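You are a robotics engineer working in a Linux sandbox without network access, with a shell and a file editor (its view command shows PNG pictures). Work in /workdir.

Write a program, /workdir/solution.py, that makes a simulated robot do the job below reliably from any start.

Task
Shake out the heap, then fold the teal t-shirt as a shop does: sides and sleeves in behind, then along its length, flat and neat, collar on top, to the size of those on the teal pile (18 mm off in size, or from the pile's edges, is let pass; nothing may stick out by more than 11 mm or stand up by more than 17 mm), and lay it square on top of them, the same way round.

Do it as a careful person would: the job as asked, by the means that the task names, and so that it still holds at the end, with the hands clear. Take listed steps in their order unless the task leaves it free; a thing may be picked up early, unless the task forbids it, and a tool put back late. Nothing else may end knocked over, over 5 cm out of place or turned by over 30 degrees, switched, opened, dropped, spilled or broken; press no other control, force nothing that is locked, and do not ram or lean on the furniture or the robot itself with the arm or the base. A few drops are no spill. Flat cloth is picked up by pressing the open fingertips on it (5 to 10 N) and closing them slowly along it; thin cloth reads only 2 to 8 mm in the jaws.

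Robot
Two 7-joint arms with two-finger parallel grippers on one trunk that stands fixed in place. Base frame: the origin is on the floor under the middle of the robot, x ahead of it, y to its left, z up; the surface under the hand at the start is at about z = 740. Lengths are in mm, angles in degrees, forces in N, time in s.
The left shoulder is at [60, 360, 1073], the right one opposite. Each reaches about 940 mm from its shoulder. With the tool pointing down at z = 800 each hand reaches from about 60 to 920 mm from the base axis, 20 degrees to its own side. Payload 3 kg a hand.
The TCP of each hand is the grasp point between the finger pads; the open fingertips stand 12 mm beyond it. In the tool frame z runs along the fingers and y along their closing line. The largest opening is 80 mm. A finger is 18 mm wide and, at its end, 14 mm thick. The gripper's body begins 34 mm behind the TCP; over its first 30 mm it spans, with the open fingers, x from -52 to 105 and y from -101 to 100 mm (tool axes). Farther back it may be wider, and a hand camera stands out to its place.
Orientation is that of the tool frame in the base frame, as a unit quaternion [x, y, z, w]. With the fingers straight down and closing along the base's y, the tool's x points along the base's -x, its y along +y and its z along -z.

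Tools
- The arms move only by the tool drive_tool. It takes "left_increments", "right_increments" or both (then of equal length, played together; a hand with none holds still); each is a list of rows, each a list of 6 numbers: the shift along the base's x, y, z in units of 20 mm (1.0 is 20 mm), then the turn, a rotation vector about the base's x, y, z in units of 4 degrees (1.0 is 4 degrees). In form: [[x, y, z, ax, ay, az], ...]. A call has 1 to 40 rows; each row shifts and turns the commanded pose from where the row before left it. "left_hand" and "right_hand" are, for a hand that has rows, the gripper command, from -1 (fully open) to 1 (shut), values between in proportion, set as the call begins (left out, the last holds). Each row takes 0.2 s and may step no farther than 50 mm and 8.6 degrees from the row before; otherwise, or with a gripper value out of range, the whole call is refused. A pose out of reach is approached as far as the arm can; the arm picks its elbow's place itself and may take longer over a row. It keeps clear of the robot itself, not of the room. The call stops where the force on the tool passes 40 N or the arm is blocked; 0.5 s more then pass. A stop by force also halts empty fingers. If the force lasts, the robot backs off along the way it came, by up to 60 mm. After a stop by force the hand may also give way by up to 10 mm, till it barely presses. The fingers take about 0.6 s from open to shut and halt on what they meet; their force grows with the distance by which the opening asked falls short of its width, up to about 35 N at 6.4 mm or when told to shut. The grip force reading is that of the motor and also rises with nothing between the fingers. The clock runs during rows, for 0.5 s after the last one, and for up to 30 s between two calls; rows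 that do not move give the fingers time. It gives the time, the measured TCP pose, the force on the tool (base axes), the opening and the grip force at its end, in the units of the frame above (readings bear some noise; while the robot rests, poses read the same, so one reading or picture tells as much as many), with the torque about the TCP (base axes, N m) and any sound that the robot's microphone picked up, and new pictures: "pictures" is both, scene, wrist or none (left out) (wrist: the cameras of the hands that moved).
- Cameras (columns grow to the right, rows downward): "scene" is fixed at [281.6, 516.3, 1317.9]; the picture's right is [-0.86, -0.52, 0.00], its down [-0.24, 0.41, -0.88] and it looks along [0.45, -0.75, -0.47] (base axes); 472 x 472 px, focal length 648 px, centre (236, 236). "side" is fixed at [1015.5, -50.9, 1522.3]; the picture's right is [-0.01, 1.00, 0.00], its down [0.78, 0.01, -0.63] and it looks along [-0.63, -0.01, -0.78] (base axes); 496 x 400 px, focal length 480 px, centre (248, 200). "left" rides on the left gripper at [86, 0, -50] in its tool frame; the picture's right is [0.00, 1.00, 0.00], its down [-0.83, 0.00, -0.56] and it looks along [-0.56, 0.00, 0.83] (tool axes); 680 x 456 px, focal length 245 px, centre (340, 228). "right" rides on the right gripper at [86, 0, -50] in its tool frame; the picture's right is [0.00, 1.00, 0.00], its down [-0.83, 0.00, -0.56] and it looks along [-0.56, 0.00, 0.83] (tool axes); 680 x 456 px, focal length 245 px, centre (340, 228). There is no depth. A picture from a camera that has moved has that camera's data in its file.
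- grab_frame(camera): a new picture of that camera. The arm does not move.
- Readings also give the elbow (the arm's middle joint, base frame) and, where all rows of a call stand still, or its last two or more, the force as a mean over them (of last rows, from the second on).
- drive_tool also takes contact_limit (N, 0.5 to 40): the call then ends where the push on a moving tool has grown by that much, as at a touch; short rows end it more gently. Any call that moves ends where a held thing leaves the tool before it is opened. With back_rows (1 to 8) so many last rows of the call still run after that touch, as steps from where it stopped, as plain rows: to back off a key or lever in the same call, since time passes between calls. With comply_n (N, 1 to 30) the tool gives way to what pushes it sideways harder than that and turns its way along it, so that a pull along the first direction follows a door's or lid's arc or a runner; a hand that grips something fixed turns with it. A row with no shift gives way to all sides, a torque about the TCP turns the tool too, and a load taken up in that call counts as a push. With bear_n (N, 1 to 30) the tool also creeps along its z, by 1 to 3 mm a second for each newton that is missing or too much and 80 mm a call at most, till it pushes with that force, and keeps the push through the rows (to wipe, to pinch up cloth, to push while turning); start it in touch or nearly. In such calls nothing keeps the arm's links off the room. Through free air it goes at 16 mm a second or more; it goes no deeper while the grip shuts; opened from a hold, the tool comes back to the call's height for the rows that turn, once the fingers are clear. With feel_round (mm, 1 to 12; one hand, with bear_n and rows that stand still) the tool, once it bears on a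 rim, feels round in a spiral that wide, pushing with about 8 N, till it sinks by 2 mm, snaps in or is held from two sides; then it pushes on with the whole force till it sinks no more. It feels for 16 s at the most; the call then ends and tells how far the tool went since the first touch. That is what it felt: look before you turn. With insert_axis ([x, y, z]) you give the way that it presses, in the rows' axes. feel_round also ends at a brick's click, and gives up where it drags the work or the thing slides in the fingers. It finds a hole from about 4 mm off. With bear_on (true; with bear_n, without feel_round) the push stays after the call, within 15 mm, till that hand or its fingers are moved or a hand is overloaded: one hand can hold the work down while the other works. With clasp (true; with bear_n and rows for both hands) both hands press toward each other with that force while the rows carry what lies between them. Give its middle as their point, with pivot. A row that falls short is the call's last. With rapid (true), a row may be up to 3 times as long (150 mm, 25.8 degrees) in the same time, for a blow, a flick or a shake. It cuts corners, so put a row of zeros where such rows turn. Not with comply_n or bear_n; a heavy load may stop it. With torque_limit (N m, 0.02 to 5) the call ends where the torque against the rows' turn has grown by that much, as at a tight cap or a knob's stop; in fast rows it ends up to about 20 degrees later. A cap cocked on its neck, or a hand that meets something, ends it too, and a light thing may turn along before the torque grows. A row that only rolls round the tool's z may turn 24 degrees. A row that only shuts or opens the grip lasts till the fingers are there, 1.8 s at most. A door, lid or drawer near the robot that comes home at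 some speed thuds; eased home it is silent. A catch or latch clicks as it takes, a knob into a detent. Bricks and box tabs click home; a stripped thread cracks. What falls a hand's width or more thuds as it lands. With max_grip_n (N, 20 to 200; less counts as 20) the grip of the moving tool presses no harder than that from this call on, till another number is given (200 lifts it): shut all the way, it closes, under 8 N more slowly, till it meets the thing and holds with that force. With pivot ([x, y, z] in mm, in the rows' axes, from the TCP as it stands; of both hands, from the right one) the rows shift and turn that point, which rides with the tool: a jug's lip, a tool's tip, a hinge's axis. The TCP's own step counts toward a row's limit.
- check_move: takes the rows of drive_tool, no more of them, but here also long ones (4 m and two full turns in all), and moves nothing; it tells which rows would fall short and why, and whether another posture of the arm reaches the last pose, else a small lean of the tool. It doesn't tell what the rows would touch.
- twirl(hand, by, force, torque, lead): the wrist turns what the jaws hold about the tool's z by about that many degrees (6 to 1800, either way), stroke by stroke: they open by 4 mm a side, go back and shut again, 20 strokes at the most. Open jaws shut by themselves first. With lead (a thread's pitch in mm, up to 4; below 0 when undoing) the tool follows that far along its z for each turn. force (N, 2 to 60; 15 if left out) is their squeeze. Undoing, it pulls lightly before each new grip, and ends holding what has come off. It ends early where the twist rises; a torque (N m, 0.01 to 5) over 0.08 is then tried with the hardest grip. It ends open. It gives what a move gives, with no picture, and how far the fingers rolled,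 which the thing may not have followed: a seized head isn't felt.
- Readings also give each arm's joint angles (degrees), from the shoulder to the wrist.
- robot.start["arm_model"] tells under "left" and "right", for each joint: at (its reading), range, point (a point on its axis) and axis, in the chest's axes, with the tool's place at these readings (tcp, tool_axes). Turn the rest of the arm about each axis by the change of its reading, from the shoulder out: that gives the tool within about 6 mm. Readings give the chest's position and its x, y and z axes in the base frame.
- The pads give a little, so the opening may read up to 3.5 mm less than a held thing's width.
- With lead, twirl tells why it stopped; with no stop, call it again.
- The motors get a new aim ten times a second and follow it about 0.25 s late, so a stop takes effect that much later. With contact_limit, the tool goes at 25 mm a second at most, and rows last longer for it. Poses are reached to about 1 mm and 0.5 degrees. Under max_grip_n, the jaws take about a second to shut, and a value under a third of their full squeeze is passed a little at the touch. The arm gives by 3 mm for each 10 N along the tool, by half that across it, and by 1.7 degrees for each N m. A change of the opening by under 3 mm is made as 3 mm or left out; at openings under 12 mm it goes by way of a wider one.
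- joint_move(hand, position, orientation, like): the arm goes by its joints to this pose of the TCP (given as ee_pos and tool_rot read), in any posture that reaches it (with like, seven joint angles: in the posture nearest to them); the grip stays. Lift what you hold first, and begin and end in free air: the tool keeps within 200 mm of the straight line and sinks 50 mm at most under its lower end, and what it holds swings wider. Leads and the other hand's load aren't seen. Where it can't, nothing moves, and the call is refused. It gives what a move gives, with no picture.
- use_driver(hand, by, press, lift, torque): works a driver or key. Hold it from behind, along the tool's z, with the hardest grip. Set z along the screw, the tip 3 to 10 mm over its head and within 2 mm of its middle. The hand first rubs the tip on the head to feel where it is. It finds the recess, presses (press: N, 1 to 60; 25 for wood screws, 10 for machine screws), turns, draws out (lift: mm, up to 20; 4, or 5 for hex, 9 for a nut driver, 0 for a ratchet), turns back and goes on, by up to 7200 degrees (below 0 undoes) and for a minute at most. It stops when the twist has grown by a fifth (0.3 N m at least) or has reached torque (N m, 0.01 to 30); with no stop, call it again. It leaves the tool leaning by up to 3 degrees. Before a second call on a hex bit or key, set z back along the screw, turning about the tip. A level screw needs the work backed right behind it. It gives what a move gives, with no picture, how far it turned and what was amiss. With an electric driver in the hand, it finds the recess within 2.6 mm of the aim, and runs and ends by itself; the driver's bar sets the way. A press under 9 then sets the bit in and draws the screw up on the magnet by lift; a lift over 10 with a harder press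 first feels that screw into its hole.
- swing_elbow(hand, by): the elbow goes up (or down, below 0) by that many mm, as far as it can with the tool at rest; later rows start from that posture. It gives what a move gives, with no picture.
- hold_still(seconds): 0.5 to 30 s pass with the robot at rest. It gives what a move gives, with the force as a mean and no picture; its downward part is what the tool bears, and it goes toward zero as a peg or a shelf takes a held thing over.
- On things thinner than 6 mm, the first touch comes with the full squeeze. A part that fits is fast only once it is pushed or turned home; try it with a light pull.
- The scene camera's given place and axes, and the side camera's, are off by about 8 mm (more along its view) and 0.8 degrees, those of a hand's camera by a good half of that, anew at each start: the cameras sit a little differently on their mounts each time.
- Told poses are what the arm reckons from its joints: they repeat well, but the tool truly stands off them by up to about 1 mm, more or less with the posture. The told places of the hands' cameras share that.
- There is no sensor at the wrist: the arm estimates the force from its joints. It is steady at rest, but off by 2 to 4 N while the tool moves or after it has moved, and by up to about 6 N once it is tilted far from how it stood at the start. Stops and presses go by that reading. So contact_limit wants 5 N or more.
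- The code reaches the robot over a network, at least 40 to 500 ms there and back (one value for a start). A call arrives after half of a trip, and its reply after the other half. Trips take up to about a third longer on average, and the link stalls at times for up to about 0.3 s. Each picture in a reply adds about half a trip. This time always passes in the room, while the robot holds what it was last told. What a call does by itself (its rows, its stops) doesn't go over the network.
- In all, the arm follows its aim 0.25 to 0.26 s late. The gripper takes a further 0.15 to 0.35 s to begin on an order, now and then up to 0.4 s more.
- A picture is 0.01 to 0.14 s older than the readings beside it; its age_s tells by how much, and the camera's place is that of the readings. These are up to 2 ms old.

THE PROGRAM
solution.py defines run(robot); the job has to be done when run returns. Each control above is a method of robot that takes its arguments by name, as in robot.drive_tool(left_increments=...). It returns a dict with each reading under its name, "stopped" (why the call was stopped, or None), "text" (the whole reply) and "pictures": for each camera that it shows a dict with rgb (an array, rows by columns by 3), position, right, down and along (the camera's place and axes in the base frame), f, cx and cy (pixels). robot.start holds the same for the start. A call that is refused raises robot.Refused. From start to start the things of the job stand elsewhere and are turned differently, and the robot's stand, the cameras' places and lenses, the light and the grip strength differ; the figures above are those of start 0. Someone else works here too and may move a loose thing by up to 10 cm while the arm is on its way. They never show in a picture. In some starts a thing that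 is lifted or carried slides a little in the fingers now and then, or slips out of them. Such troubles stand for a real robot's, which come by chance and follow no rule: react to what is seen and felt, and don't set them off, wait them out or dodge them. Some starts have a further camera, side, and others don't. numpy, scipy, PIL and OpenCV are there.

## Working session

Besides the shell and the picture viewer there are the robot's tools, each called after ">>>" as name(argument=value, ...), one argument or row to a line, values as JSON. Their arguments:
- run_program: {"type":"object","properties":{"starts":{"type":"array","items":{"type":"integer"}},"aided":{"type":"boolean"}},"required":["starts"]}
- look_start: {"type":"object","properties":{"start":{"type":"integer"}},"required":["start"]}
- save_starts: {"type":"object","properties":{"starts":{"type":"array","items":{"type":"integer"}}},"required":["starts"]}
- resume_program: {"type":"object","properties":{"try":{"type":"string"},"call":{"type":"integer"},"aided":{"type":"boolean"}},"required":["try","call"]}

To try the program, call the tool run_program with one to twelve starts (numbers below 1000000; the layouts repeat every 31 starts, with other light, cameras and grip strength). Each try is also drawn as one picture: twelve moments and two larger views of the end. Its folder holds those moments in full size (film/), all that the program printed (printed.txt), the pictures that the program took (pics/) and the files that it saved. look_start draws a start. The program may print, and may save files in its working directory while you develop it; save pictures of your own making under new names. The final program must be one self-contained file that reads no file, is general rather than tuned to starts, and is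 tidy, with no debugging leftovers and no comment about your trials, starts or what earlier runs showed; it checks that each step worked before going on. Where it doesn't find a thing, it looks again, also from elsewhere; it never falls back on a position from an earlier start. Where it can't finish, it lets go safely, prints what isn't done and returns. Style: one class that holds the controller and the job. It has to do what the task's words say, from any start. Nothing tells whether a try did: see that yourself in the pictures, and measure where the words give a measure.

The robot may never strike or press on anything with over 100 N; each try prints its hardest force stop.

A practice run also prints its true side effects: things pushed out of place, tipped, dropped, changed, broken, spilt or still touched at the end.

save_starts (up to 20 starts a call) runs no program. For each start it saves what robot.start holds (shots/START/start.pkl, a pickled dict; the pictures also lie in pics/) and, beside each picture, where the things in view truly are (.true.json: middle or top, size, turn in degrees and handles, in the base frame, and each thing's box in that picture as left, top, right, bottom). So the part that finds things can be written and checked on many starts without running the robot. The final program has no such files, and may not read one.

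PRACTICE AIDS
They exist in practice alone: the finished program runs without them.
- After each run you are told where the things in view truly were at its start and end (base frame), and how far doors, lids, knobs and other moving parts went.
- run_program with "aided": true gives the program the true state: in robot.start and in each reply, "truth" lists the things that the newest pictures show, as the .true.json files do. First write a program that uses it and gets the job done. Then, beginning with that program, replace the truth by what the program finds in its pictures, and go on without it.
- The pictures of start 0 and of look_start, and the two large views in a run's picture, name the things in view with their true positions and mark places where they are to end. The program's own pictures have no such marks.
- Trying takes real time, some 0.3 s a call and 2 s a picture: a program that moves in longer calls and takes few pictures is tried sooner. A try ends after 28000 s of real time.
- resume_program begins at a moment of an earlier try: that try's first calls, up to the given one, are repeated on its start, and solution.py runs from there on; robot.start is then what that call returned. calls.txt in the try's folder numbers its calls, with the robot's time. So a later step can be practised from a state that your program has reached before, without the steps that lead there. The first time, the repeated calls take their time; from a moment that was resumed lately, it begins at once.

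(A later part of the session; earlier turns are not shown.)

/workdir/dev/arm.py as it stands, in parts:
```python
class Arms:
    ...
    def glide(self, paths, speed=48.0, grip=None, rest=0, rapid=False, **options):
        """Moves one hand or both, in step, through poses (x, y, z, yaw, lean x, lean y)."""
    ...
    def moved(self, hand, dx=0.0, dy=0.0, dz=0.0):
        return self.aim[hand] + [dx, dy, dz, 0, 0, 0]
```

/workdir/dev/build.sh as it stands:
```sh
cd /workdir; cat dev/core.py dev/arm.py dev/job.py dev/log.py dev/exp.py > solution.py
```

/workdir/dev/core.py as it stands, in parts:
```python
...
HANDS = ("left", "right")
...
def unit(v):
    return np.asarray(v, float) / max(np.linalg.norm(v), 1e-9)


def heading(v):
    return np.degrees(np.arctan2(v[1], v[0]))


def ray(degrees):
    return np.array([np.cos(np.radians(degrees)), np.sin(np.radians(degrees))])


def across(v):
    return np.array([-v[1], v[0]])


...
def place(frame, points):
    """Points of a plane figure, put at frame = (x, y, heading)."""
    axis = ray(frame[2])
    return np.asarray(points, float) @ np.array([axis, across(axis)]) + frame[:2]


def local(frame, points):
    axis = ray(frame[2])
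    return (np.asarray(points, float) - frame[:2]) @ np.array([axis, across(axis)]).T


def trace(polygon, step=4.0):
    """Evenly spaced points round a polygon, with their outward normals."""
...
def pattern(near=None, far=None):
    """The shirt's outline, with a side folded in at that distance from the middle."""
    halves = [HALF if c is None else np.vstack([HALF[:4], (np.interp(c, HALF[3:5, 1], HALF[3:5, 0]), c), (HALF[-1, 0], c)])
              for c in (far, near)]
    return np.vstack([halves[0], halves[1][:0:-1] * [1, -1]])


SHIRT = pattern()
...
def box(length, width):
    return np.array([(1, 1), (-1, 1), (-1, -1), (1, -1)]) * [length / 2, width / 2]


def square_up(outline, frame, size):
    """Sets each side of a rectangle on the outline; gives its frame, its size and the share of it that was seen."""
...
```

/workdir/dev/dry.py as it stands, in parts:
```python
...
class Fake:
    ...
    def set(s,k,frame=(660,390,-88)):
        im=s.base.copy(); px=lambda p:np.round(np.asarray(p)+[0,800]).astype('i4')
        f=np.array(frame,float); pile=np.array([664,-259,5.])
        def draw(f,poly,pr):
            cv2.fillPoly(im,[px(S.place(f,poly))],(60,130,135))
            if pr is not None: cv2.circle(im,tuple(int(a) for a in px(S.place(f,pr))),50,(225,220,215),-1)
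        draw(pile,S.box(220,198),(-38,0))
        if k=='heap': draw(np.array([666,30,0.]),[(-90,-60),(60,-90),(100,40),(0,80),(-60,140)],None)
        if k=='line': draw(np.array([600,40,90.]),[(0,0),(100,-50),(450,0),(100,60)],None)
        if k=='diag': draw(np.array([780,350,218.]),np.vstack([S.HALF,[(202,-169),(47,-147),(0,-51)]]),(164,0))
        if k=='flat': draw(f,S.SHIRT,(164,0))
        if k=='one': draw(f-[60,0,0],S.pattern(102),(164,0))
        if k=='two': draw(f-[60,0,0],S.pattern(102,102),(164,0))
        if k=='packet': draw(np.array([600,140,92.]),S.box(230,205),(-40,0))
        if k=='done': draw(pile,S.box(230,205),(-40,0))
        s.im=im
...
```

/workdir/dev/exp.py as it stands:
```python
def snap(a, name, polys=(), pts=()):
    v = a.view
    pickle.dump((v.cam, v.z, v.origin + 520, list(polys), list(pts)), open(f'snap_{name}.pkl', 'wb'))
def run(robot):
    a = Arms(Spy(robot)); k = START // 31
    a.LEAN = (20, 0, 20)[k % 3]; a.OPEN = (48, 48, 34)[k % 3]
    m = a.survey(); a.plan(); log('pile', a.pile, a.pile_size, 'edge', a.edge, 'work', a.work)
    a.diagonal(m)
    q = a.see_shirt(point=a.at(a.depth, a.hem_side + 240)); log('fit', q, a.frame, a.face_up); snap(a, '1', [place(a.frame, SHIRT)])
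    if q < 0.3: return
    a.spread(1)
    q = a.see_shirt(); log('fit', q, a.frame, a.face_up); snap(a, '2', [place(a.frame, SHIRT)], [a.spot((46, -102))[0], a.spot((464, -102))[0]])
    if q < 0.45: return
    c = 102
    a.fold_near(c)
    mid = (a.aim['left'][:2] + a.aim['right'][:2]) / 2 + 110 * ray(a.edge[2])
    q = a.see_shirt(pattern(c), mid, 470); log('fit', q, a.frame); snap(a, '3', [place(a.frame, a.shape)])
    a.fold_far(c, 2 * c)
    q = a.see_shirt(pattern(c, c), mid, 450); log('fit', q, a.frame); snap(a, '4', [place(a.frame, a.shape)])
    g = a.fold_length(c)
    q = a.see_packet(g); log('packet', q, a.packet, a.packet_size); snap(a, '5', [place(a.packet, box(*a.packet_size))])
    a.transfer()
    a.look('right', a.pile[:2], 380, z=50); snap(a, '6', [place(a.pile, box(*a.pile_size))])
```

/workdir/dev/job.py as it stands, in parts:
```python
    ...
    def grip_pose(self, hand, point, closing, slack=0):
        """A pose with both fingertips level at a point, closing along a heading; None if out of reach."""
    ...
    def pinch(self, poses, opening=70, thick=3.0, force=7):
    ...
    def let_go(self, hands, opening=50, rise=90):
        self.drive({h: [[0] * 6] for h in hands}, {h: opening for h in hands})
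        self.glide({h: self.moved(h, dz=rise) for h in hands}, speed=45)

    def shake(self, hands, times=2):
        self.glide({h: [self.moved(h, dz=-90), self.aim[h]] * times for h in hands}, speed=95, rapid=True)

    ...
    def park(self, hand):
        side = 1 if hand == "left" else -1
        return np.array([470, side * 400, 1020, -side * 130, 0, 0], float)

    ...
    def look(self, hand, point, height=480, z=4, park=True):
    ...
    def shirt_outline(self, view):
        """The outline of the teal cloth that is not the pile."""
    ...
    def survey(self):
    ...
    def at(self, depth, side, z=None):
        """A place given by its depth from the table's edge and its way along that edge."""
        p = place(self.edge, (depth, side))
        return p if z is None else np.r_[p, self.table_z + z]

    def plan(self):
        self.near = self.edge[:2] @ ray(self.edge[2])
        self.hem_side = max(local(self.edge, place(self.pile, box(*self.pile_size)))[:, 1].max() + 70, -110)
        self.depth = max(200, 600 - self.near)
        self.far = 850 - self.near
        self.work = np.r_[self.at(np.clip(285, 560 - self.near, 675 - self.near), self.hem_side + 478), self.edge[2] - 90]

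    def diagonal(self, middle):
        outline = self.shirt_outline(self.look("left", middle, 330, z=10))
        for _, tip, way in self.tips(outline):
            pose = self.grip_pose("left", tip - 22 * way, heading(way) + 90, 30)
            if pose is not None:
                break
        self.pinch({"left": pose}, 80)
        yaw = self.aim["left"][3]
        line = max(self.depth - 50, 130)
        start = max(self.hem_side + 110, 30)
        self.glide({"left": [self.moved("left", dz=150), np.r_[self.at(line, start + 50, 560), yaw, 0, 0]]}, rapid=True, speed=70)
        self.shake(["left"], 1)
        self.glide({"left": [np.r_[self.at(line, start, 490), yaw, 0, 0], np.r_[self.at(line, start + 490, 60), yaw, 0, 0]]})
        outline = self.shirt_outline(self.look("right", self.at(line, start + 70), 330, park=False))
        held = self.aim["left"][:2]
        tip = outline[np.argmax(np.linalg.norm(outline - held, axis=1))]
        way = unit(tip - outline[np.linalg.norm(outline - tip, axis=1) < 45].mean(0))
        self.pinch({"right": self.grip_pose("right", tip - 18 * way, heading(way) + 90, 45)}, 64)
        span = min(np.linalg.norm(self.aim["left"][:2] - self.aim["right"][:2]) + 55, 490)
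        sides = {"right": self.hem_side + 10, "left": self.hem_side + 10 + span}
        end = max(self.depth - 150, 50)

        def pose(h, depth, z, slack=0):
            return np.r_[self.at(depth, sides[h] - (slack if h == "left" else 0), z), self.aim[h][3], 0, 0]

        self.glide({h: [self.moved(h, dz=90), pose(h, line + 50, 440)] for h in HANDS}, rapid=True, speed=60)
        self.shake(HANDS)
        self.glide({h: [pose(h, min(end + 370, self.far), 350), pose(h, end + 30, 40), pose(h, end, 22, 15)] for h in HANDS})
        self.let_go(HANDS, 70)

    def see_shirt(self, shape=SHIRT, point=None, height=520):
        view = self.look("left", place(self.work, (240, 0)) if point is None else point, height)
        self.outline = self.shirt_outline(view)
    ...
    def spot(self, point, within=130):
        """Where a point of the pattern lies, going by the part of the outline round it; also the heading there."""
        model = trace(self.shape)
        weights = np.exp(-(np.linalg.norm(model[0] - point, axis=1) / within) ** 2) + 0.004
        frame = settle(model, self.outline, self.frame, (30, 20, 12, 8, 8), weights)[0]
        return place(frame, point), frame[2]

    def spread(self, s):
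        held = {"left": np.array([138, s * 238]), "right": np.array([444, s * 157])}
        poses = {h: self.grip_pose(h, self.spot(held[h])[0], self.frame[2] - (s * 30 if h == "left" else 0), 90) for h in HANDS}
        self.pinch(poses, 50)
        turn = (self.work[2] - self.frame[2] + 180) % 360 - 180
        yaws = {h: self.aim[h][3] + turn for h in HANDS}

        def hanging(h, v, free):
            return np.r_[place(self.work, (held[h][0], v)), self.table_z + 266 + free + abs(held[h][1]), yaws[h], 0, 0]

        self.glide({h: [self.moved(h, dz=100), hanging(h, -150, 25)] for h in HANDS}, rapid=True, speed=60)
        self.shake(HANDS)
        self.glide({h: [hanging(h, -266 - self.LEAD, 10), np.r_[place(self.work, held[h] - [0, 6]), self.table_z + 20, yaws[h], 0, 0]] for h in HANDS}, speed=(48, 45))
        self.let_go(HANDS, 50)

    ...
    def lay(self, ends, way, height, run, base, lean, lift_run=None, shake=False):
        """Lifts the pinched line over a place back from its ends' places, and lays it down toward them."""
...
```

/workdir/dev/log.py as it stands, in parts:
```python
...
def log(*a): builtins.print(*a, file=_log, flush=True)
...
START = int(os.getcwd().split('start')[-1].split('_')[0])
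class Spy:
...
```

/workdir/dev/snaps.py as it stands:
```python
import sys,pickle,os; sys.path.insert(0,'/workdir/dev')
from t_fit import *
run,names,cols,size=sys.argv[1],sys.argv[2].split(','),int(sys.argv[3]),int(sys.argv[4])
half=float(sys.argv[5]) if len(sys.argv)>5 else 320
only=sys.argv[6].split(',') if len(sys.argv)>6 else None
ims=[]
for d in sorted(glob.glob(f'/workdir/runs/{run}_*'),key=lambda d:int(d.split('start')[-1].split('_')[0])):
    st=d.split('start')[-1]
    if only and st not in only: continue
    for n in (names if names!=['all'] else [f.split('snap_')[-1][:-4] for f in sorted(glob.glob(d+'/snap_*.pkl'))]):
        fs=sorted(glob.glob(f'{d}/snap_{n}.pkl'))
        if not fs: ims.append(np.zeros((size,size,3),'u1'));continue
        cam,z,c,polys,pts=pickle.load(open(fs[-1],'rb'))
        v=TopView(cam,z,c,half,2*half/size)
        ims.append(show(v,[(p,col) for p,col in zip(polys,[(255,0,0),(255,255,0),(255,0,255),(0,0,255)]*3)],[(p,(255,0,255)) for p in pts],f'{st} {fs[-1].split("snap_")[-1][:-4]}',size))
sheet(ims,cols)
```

View /tmp/m1.png

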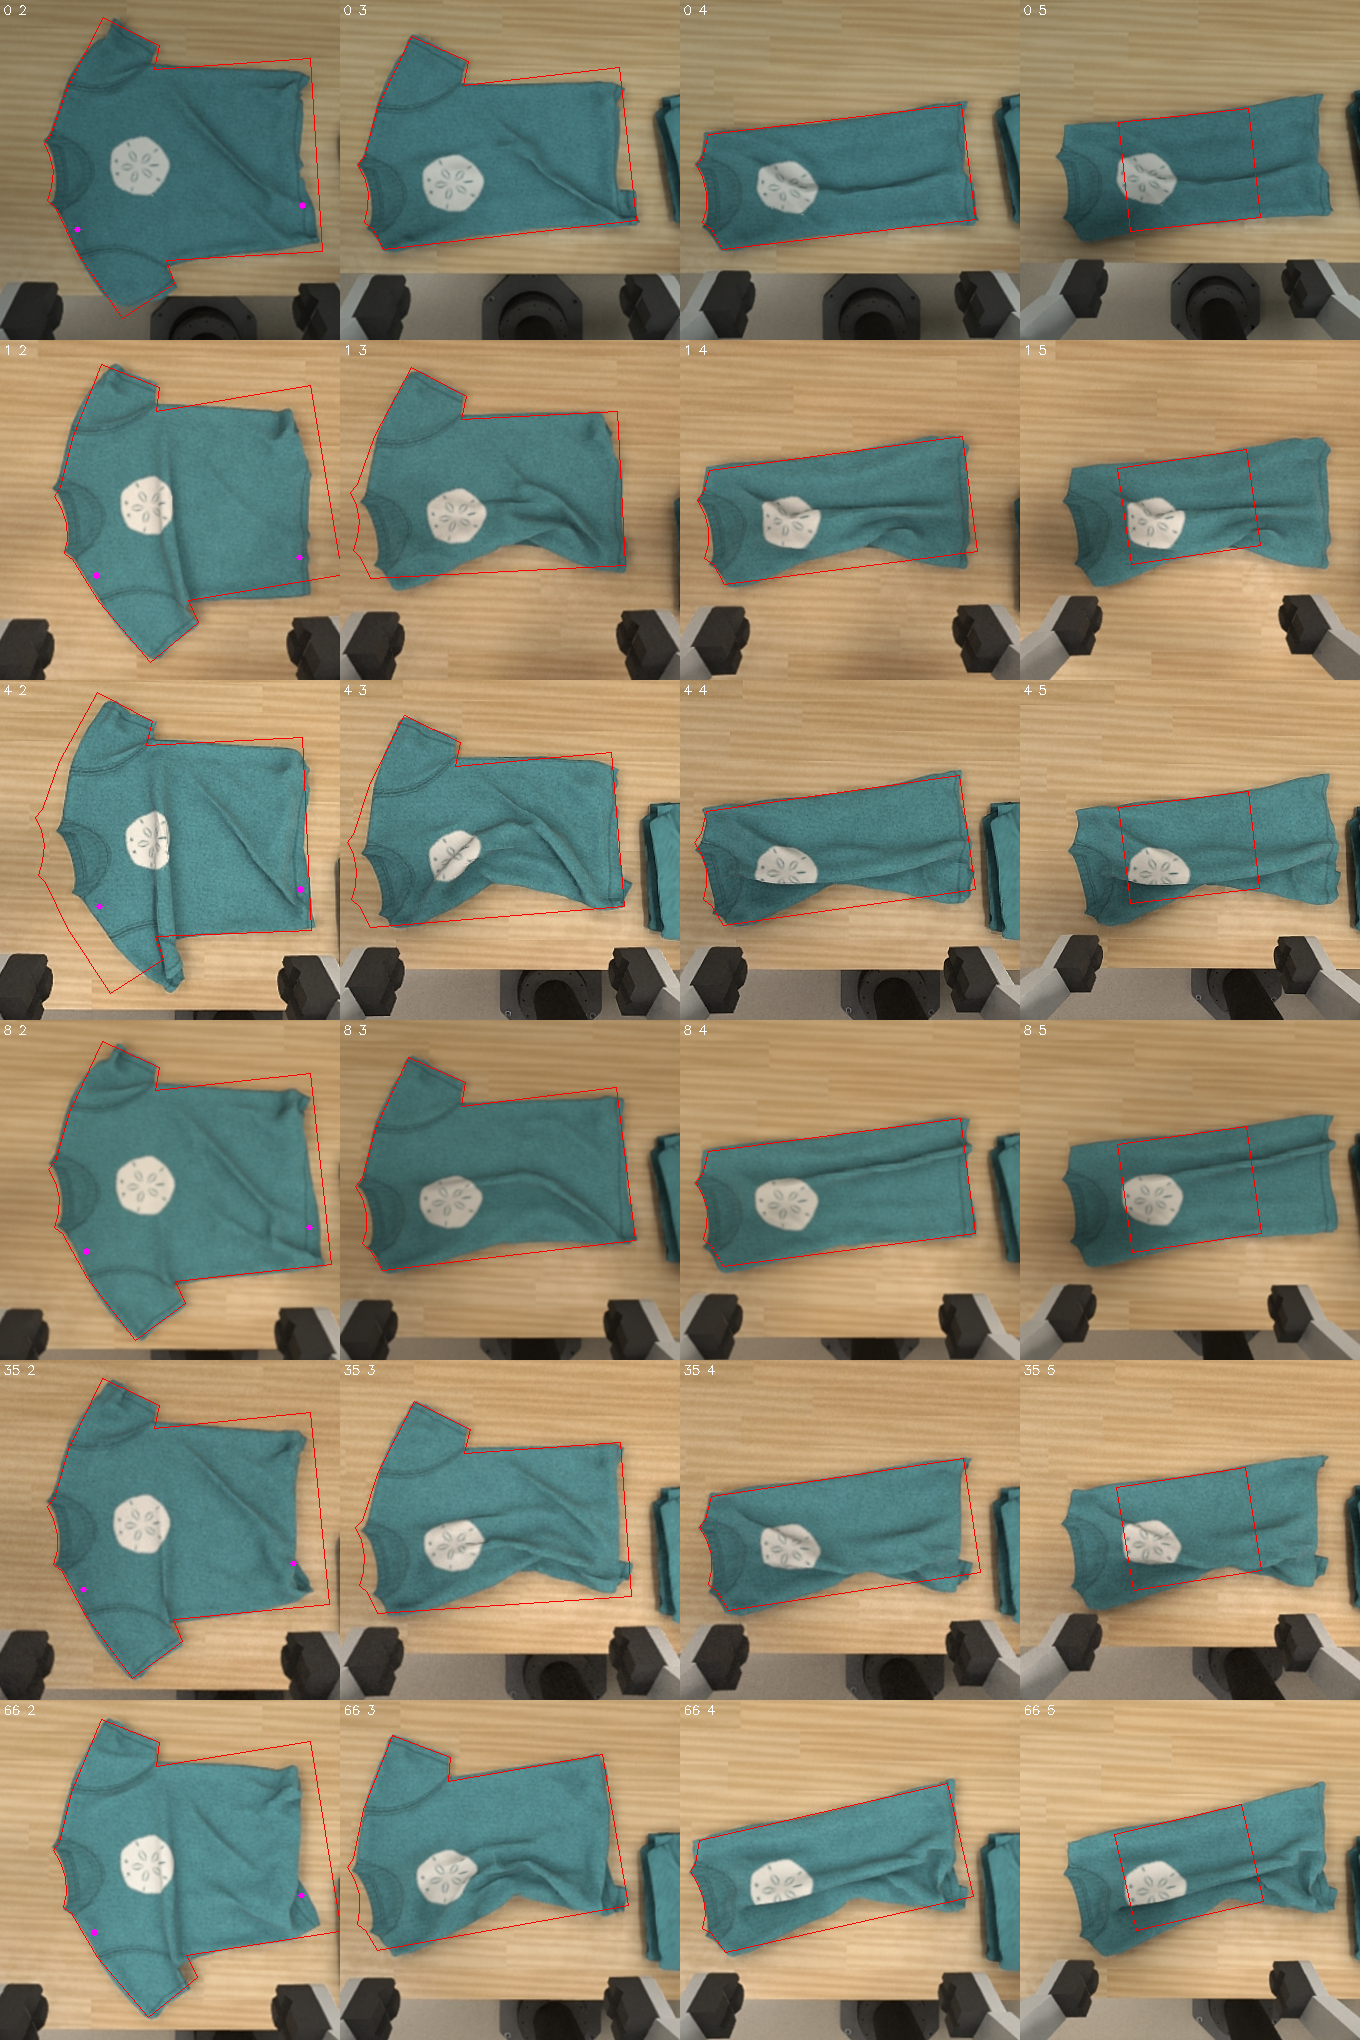

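View /tmp/m.png

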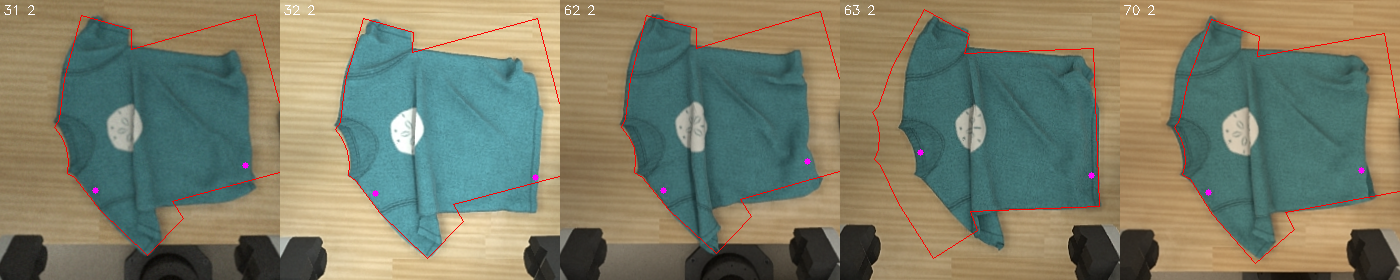

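```bash
cd /workdir; for s in 0 8 35; do grep -A3 "see_shirt" runs/009_start$s/log.txt | grep -v "^--" | grep -v "^#" | cut -c1-150; echo; done; python3 dev/snaps.py 009 2,3,4 3 560 280 0,8
```

```text
      C [471, 382, 752] [501, -95, 750] [841, 67, 749] [727, 390, 746] [477, 376]
      T [672, 178, 742] [501, -95, 750] [843, 78, 750] [515, 391, 747] n [754, 341, 742] 0.68 770.0 
fit 0.5278396436525612 [761.77837304 348.79493915 220.77588086] True
      C [449, 264, 741] [549, -114, 743] [839, -99, 743] [879, 299, 743] [391, 290]
      T [548, -113, 754] [839, -99, 743] [927, 253, 741] [431, 225, 725] n [671, 352, 742] 0.9 764.0 
fit 0.6347438752783965 [670.77038295 366.62295916 273.57175439] True
      C [493, 324, 755] [543, -121, 753] [778, -97, 742] [866, 286, 744] [447, 236]
      T [598, -115, 743] [778, -97, 742] [866, 286, 744] [636, 269, 743] n [589, 353, 742] 0.71 768.0 
fit 0.7410256410256411 [593.06937082 367.23858557 276.38830596]
      C [493, 330, 748] [546, -121, 751] [752, -94, 756] [698, 356, 757] [454, 207]
      T [601, -113, 742] [725, -98, 743] [577, 263, 745] [651, 279, 748] n [591, 359, 742] 0.53 770.0 
fit 0.9818731117824774 [592.05851857 369.37811028 276.7637831 ]

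      C [426, 377, 748] [430, -103, 746] [784, 38, 748] [683, 369, 748] [480, 381]
      T [617, 161, 742] [430, -103, 746] [785, 49, 749] [465, 383, 747] n [707, 319, 742] 0.69 767.0 
fit 0.5523385300668151 [715.42333513 324.07870716 217.66881666] True
      C [324, 196, 741] [449, -134, 750] [744, -113, 745] [785, 285, 746] [352, 295]
      T [449, -134, 750] [744, -113, 745] [827, 237, 741] [328, 194, 747] n [576, 330, 742] 0.9 769.0 
fit 0.6280623608017817 [568.77392795 343.96041083 276.20428861] True
      C [416, 296, 750] [475, -139, 755] [724, -119, 744] [791, 264, 748] [438, 249]
      T [537, -136, 742] [724, -119, 744] [791, 264, 748] [555, 240, 746] n [517, 329, 742] 0.71 767.0 
fit 0.7076923076923077 [519.92562314 346.28766546 276.79379475]
      C [420, 307, 750] [483, -141, 743] [683, -123, 759] [629, 333, 761] [452, 200]
      T [545, -134, 742] [673, -117, 742] [521, 233, 745] [563, 240, 747] n [520, 335, 742] 0.53 769.0 
fit 0.9486404833836858 [526.21154004 345.68153336 277.51421109]

      C [432, 496, 750] [427, 23, 745] [782, 149, 743] [685, 482, 746] [473, 376]
      T [616, 276, 750] [427, 23, 745] [786, 161, 746] [467, 499, 742] n [709, 430, 742] 0.67 767.0 
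fit 0.5256124721603563 [721.29599219 433.25360094 215.34327469] True
      C [369, 311, 747] [526, -3, 751] [809, 24, 749] [684, 469, 742] [351, 284]
      T [531, 0, 742] [798, 5, 742] [896, 361, 741] [374, 320, 747] n [630, 447, 742] 0.88 777.0 
fit 0.6302895322939867 [624.05116736 457.64631123 275.70669158] True
      C [421, 410, 760] [481, -3, 752] [715, 3, 747] [792, 380, 741] [417, 234]
      T [511, -14, 745] [715, 3, 747] [792, 380, 741] [568, 373, 741] n [514, 442, 742] 0.66 782.0 
fit 0.5076923076923077 [522.93202969 470.16041971 273.87920908]
      C [421, 416, 752] [482, -4, 750] [693, -6, 753] [633, 440, 761] [424, 211]
      T [512, -15, 743] [687, -7, 744] [517, 348, 746] [578, 375, 741] n [519, 450, 742] 0.51 783.0 
fit 0.6616314199395771 [524.13808884 458.2001211  278.5860795 ]
```

View /tmp/m.png

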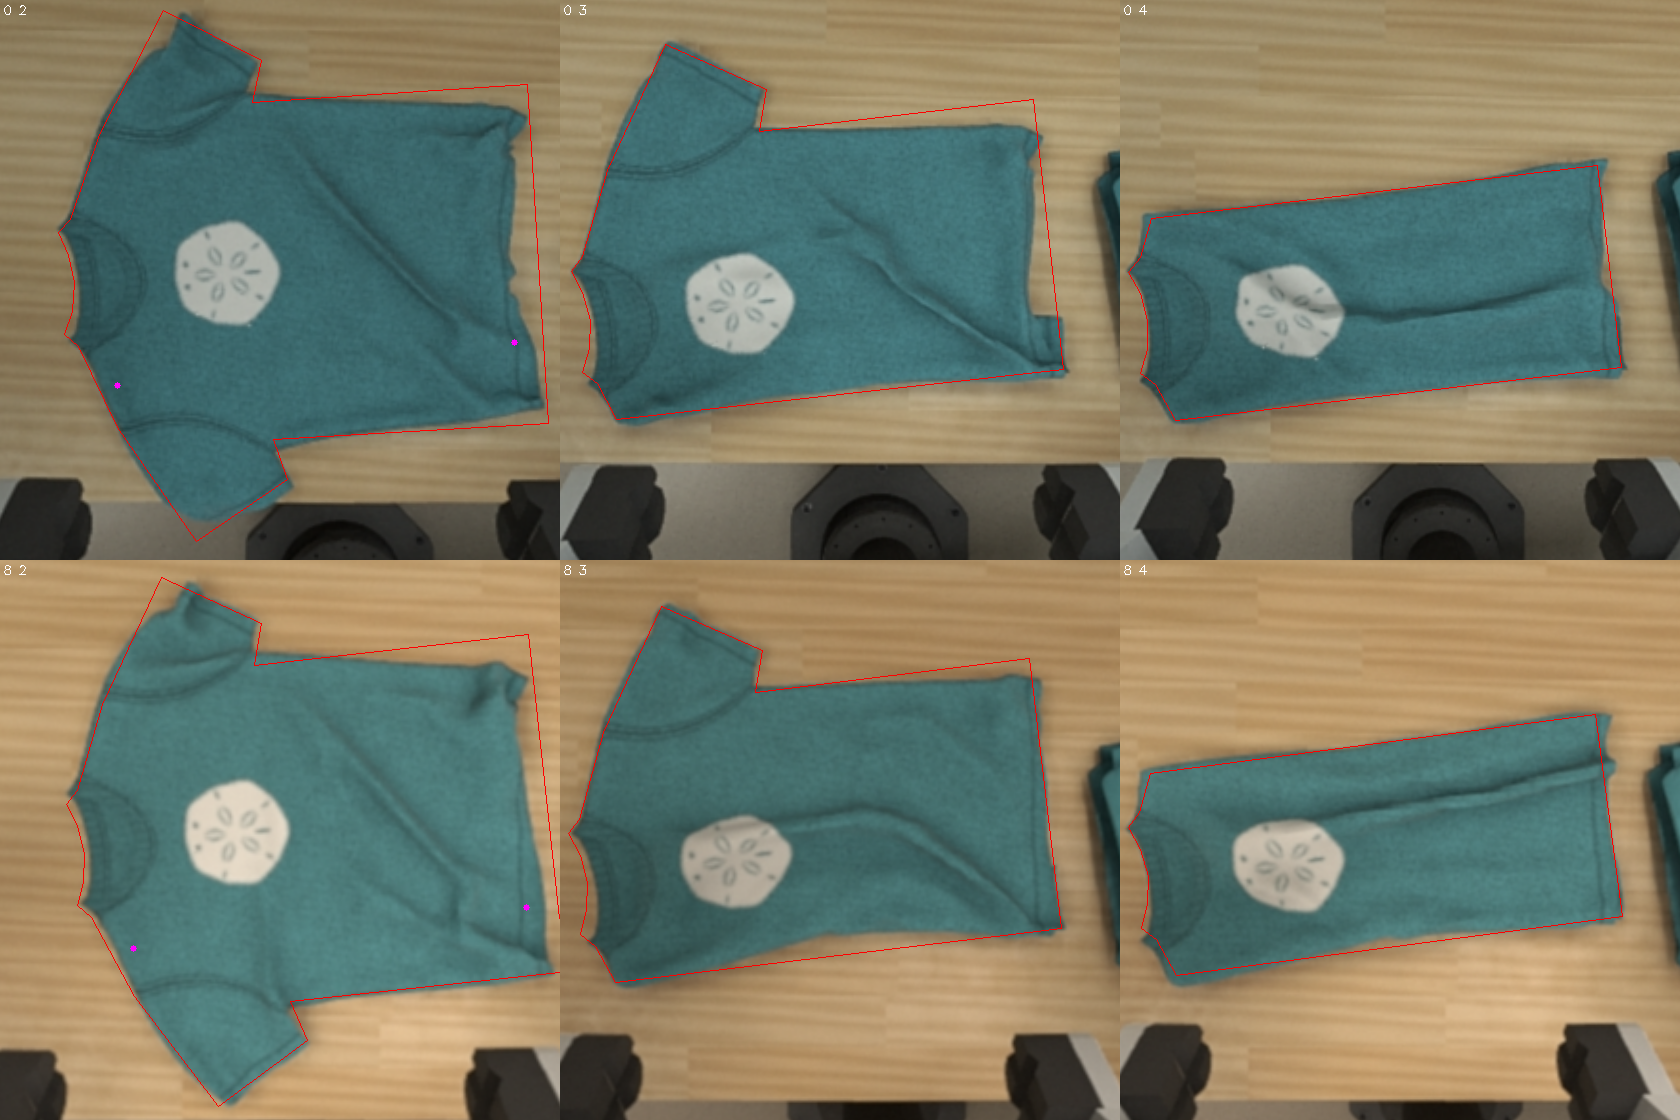

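```bash
cd /workdir; python3 - <<'E'
s=open('dev/job.py').read()
s=s.replace('''        self.let_go(HANDS, 70)

    def see_shirt(self, shape=SHIRT, point=None, height=520):
        view = self.look("left", place(self.work, (240, 0)) if point is None else point, height)''','''        self.let_go(["left"], 70)

    def see_shirt(self, shape=SHIRT, point=None, height=520, park=True):
        view = self.look("left", place(self.work, (240, 0)) if point is None else point, height, park=park)''')
s=s.replace('''+ 70, -110)''','''+ 55, -130)''')
s=s.replace('''self.hem_side + 478), self.edge[2] - 90]
''','''self.hem_side + 478), self.edge[2] - 90]
        self.strip = np.r_[self.at(max(130, 540 - self.near), self.hem_side + 478), self.edge[2] - 90]
''')
a=s.index('    def spread(')
s=s[:a]+'''    def lay(self, ends, way, height, base, tension=0, shakes=0, lead=0):
        """Lifts what the hands hold, and lays it down in a direction until they stand at their ends (x, y, yaw)."""
        middle = np.mean([end[:2] for end in ends.values()], axis=0)

        def pose(h, back, z, lean, pull):
            p = ends[h][:2] + unit(ends[h][:2] - middle) * pull / 2
            return np.r_[p - back * way, base + z, ends[h][2], -lean * way]

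        run = height - 8 + lead
        self.glide({h: [self.moved(h, dz=25), pose(h, run, height, 0, tension)] for h in ends}, speed=(25, 48), rest=0 if shakes else 2)
        if shakes:
            self.glide({h: self.moved(h, dz=30) for h in ends})
            self.shake(list(ends), shakes)
        self.glide({h: [pose(h, run * 0.4 + 8, height * 0.4 + 13, self.LEAN, tension), pose(h, 22, 30, self.LEAN, tension), pose(h, 14, 22, self.LEAN, 0)] for h in ends}, speed=(42, 30, 14))

    def spread(self, s):
        held = {"left": np.array([60, s * 128]), "right": np.array([462, s * 158])}
        self.pinch({"left": self.grip_pose("left", self.spot(held["left"])[0], self.frame[2] + 90, 90)}, 44)
        turn = (self.work[2] - self.frame[2] + 180) % 360 - 180
        ends = {h: np.r_[place(self.work, held[h]), self.aim[h][3] + turn] for h in HANDS}
        self.glide({h: self.moved(h, dz=120) for h in HANDS})
        lean, self.LEAN = self.LEAN, 0
        self.lay(ends, across(ray(self.work[2])), 420, self.table_z, 14, 2, 25)
        self.LEAN = lean
        self.let_go(HANDS, 50)

    # ---- folding ----

    OPEN = 44
    LEAN = 20
    TENSION = 8
    INSET = 14

    def fold_near(self, crease):
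        held = {"left": (46, -crease), "right": (464, -crease)}
        spots = {h: self.spot(held[h]) for h in HANDS}
        poses = {h: self.grip_pose(h, point, turn + 90, 20) for h, (point, turn) in spots.items()}
        self.pinch(poses, self.OPEN)
        ends = {h: np.r_[place(self.strip, held[h]), poses[h][3] + (self.strip[2] - spots[h][1] + 180) % 360 - 180] for h in HANDS}
        self.lay(ends, -across(ray(self.strip[2])), 385, self.table_z, self.TENSION, 1, 30)
        self.let_go(HANDS, 34, 70)

    def side_line(self, v, first=60, last=450):
        """The frame of the straight line through a folded side."""
        p = local(self.frame, trace(self.outline, 3.0)[0])
        p = p[(abs(p[:, 1] - v) < 45) & (p[:, 0] > first) & (p[:, 0] < last)]
        slope, offset = np.polyfit(p[:, 0], p[:, 1], 1)
        return np.r_[place(self.frame, (0, offset)), self.frame[2] + np.degrees(np.arctan(slope))]

    def fold_far(self, crease, width):
        line = self.side_line(-crease)
        points = {h: place(line, (local(line, self.spot((u, crease))[0])[0], width)) for h, u in (("left", 46), ("right", 464))}
        way = across(ray(line[2]))
        poses = {h: self.grip_pose(h, points[h], heading(way), 20) for h in HANDS}
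        self.pinch(poses, self.OPEN)
        self.lay({h: np.r_[points[h], poses[h][3]] for h in HANDS}, way, 188, self.table_z, self.TENSION)
        self.let_go(HANDS, 34, 70)

    def fold_length(self, crease, goal, base):
        """Folds the strip in half, and lays it with the middle of the fold at a goal (x, y, heading of the collar)."""
        frame = (self.side_line(-crease) + self.side_line(crease)) / 2
        p = local(frame, self.outline)
        u = (p[:, 0].min() + np.median(p[(p[:, 0] > p[:, 0].max() - 30) & (abs(p[:, 1]) < 80), 0])) / 2 + 2
        v = p[abs(p[:, 0] - u) < 20, 1]
        sides = {"right": v.max() - 14, "left": v.min() + 14}
        poses = {h: self.grip_pose(h, place(frame, (u, sides[h])), frame[2], 10) for h in HANDS}
        poses["left"][3] -= 180 * round(poses["left"][3] / 180)
        poses["right"][3] -= 180 * round(poses["right"][3] / 180 - 1)
        self.pinch(poses, self.OPEN + 8, thick=8)
        turn = (goal[2] - frame[2]) % 360 - 180
        ends = {h: np.r_[place(goal, (0, -sides[h])), poses[h][3] + turn] for h in HANDS}
        self.glide({h: [self.moved(h, dz=25), self.moved(h, dz=270)] for h in HANDS}, speed=(25, 45))
        self.swing(ends, turn)
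        self.lay(ends, -ray(goal[2]), 258, base + 6, 4)
        self.let_go(HANDS, 40, 80)

    def swing(self, ends, turn):
        start = {h: self.aim[h].copy() for h in HANDS}
        middle = np.mean([p[:2] for p in start.values()], axis=0)
        paths = {h: [np.r_[place(np.r_[middle, turn * t], start[h][:2] - middle), start[h][2], start[h][3] + turn * t, 0, 0] for t in (0.25, 0.5, 0.75, 1)] for h in HANDS}
        self.glide(paths)

    def see_packet(self, guess):
        view = self.look("left", guess[:2], 400, z=12)
        self.outline = self.shirt_outline(view)
        self.packet, self.packet_size, share = square_up(self.outline, guess, (230, 205))
        return share

    def transfer(self):
        way = -ray(self.packet[2])
        point = place(self.packet, (-self.packet_size[0] / 2 + self.INSET, 0))
        pose = self.grip_pose("right", point, self.packet[2], 0)
        self.glide({"left": self.park("left")}, rapid=True, speed=100)
        self.pinch({"right": pose}, self.OPEN + 8, thick=14)
        turn = (self.pile[2] - self.packet[2] + 180) % 360 - 180
        self.glide({"right": [self.moved("right", dz=25), np.r_[point - 180 * way, self.table_z + 290, pose[3], 0, 0]]}, speed=(25, 45))
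        end = place(self.pile, (-self.packet_size[0] / 2 + self.INSET - 5, 0))
        self.lay({"right": np.r_[end, pose[3] + turn]}, -ray(self.pile[2]), 255, self.pile_z + 8)
        self.let_go(["right"], 40, 80)
'''
open('dev/job.py','w').write(s)
s=open('dev/exp.py').read()
a=s.index('def run')
s=s[:a]+'''def run(robot):
    a = Arms(Spy(robot)); k = START // 31
    a.LEAN = (20, 20, 0)[k % 3]; a.TENSION = (10, 26, 18)[k % 3]
    m = a.survey(); a.plan(); log('pile', a.pile, a.pile_size, 'edge', a.edge, 'work', a.work)
    a.diagonal(m)
    q = a.see_shirt(point=a.at(a.depth, a.hem_side + 280), park=False); log('fit', q, a.frame, a.face_up); snap(a, '1', [place(a.frame, SHIRT)])
    if q < 0.3: return
    a.spread(1)
    q = a.see_shirt(); log('fit', q, a.frame, a.face_up); snap(a, '2', [place(a.frame, SHIRT)], [a.spot((46, -102))[0], a.spot((464, -102))[0]])
    if q < 0.35: return
    c = 102
    a.fold_near(c)
    mid = place(a.strip, (240, 0))
    q = a.see_shirt(pattern(c), mid, 470); log('fit', q, a.frame); snap(a, '3', [place(a.frame, a.shape)])
    a.fold_far(c, 2 * c)
    q = a.see_shirt(pattern(c, c), mid, 450); log('fit', q, a.frame); snap(a, '4', [place(a.frame, a.shape)])
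    if START % 31 in (1, 4):
        a.fold_length(c, np.r_[place(a.pile, (-115, 0)), a.pile[2]], a.pile_z)
    else:
        goal = np.r_[place(a.strip, (300, -90)), a.edge[2]]
        a.fold_length(c, goal, a.table_z)
        q = a.see_packet(np.r_[place(goal, (115, 0)), goal[2]]); log('packet', q, a.packet, a.packet_size); snap(a, '5', [place(a.packet, box(*a.packet_size))])
        a.transfer()
    a.look('right', a.pile[:2], 380, z=50); snap(a, '6', [place(a.pile, box(*a.pile_size))])
'''
open('dev/exp.py','w').write(s)
s=open('dev/dry.py').read()
s=s.replace("draw(np.array([600,140,92.]),S.box(230,205),(-40,0))","draw(np.array([605,80,2.]),S.box(230,205),(-40,0))").replace("f-[60,0,0]","f-[80,0,0]")
open('dev/dry.py','w').write(s)
E
sh dev/build.sh; python3 dev/dry.py 0; grep -v '!' /tmp/dry_start0/log.txt | cut -c1-130 | sed 's/F\[0, 0, 0\]//g' | tail -52; python3 dev/dry.py 1
```

```text
#23 pinch/spread r3 t=43.4 (1.4/0) l:[813, 212, 755]  w44.0
#24 pinch/spread r1 t=44.4 (1.0/0) l:[813, 212, 755]  w3.0
#25 spread r3 t=45.8 (1.4/0) l:[813, 212, 875]  w3.0 r:[502, -90, 884]  w3.0
#26 lay/spread r13 t=49.2 (3.4/0) l:[365, 325, 1162]  w3.0 r:[397, -91, 1162]  w3.0
#27 lay/spread r1 t=50.2 (1.0/0) l:[365, 325, 1192]  w3.0 r:[397, -91, 1192]  w3.0
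#28 shake/lay r4 t=51.8 (1.6/0) l:[365, 325, 1192]  w3.0 r:[397, -91, 1192]  w3.0
#29 lay/spread r18 t=56.2 (4.4/0) l:[789, 318, 764]  w3.0 r:[819, -84, 764]  w3.0
#30 let_go/spread r1 t=57.2 (1.0/0) l:[789, 318, 764]  w50.0 r:[819, -84, 764]  w50.0
#31 let_go/spread r2 t=58.4 (1.2/0) l:[789, 318, 854]  w50.0 r:[819, -84, 854]  w50.0
#32 look/see_shirt r6 t=60.4 (2.0/0) l:[600, 138, 1174]  w80.0 r:[470, -400, 1022]  w80.0
fit 1.0 [659.75504179 390.39919534 272.06809017] True
#33 pinch/fold_near r8 t=62.8 (2.4/0) l:[558, 342, 782]  w44.0 r:[574, -79, 782]  w44.0
#34 pinch/fold_near r3 t=64.2 (1.4/0) l:[558, 342, 755]  w44.0 r:[574, -79, 755]  w44.0
#35 pinch/fold_near r1 t=65.2 (1.0/0) l:[558, 342, 755]  w3.0 r:[574, -79, 755]  w3.0
#36 lay/fold_near r11 t=68.2 (3.0/0) l:[888, 337, 1127]  w3.0 r:[888, -91, 1127]  w3.0
#37 lay/fold_near r1 t=69.2 (1.0/0) l:[888, 337, 1157]  w3.0 r:[888, -91, 1157]  w3.0
#38 shake/lay r2 t=70.4 (1.2/0) l:[888, 337, 1157]  w3.0 r:[888, -91, 1157]  w3.0
#39 lay/fold_near r17 t=74.6 (4.2/0) l:[494, 332, 764]  w3.0 r:[494, -86, 764]  w3.0
#40 let_go/fold_near r1 t=75.6 (1.0/0) l:[494, 332, 764]  w34.0 r:[494, -86, 764]  w34.0
#41 let_go/fold_near r2 t=76.8 (1.2/0) l:[494, 332, 834]  w34.0 r:[494, -86, 834]  w34.0
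#42 look/see_shirt r5 t=78.6 (1.8/0) l:[508, 138, 1124]  w80.0 r:[470, -400, 1022]  w80.0
fit 1.0 [580.77034241 390.27013693 272.08160278]
#43 pinch/fold_far r8 t=81.0 (2.4/0) l:[683, 350, 782]  w44.0 r:[699, -72, 782]  w44.0
#44 pinch/fold_far r3 t=82.4 (1.4/0) l:[683, 350, 755]  w44.0 r:[699, -72, 755]  w44.0
#45 pinch/fold_far r1 t=83.4 (1.0/0) l:[683, 350, 755]  w3.0 r:[699, -72, 755]  w3.0
#46 lay/fold_far r8 t=85.8 (2.4/0) l:[503, 348, 930]  w3.0 r:[519, -84, 930]  w3.0
#47 lay/fold_far r8 t=88.2 (2.4/0) l:[669, 349, 764]  w3.0 r:[685, -73, 764]  w3.0
#48 let_go/fold_far r1 t=89.2 (1.0/0) l:[669, 349, 764]  w34.0 r:[685, -73, 764]  w34.0
#49 let_go/fold_far r2 t=90.4 (1.2/0) l:[669, 349, 834]  w34.0 r:[685, -73, 834]  w34.0
#50 look/see_shirt r6 t=92.4 (2.0/0) l:[508, 138, 1104]  w80.0 r:[470, -400, 1022]  w80.0
fit 1.0 [580.2897482  390.19875383 272.07642509]
#51 pinch/fold_length r11 t=95.4 (3.0/0) l:[500, 146, 787]  w52.0 r:[677, 152, 788]  w52.0
#52 pinch/fold_length r3 t=96.8 (1.4/0) l:[500, 146, 760]  w52.0 r:[677, 152, 761]  w52.0
#53 pinch/fold_length r1 t=97.8 (1.0/0) l:[500, 146, 760]  w3.0 r:[677, 152, 761]  w3.0
#54 fold_length r7 t=100.0 (2.2/0) l:[500, 146, 1030]  w3.0 r:[677, 152, 1031]  w3.0
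#55 swing/fold_length r12 t=103.2 (3.2/0) l:[588, 238, 1030]  w3.0 r:[588, 60, 1031]  w3.0
#56 lay/fold_length r7 t=105.4 (2.2/0) l:[742, 170, 1006]  w3.0 r:[742, -14, 1006]  w3.0
#57 lay/fold_length r11 t=108.4 (3.0/0) l:[506, 168, 770]  w3.0 r:[506, -12, 770]  w3.0
#58 let_go/fold_length r1 t=109.4 (1.0/0) l:[506, 168, 770]  w40.0 r:[506, -12, 770]  w40.0
#59 let_go/fold_length r2 t=110.6 (1.2/0) l:[506, 168, 850]  w40.0 r:[506, -12, 850]  w40.0
#60 look/see_packet r6 t=112.6 (2.0/0) l:[532, 78, 1054]  w80.0 r:[470, -400, 1022]  w80.0
packet 1.0 [604.88750718  79.89284149   2.15620596] [227.07601266 201.46140095]
#61 transfer r4 t=114.2 (1.6/0) l:[470, 400, 1022]  w80.0
#62 pinch/transfer r9 t=116.8 (2.6/0) r:[505, 76, 793]  w52.0
#63 pinch/transfer r3 t=118.2 (1.4/0) r:[505, 76, 766]  w52.0
#64 pinch/transfer r1 t=119.2 (1.0/0) r:[505, 76, 766]  w3.0
#65 transfer r8 t=121.6 (2.4/0) r:[685, 83, 1032]  w3.0
#66 lay/transfer r11 t=124.6 (3.0/0) r:[804, -246, 1043]  w3.0
#67 lay/transfer r11 t=127.6 (3.0/0) r:[572, -266, 810]  w3.0
#68 let_go/transfer r1 t=128.6 (1.0/0) r:[572, -266, 810]  w40.0
#69 let_go/transfer r2 t=129.8 (1.2/0) r:[572, -266, 890]  w40.0
#70 look r5 t=131.6 (1.8/0) l:[470, 400, 1022]  w80.0 r:[587, -258, 1034]  w80.0
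```

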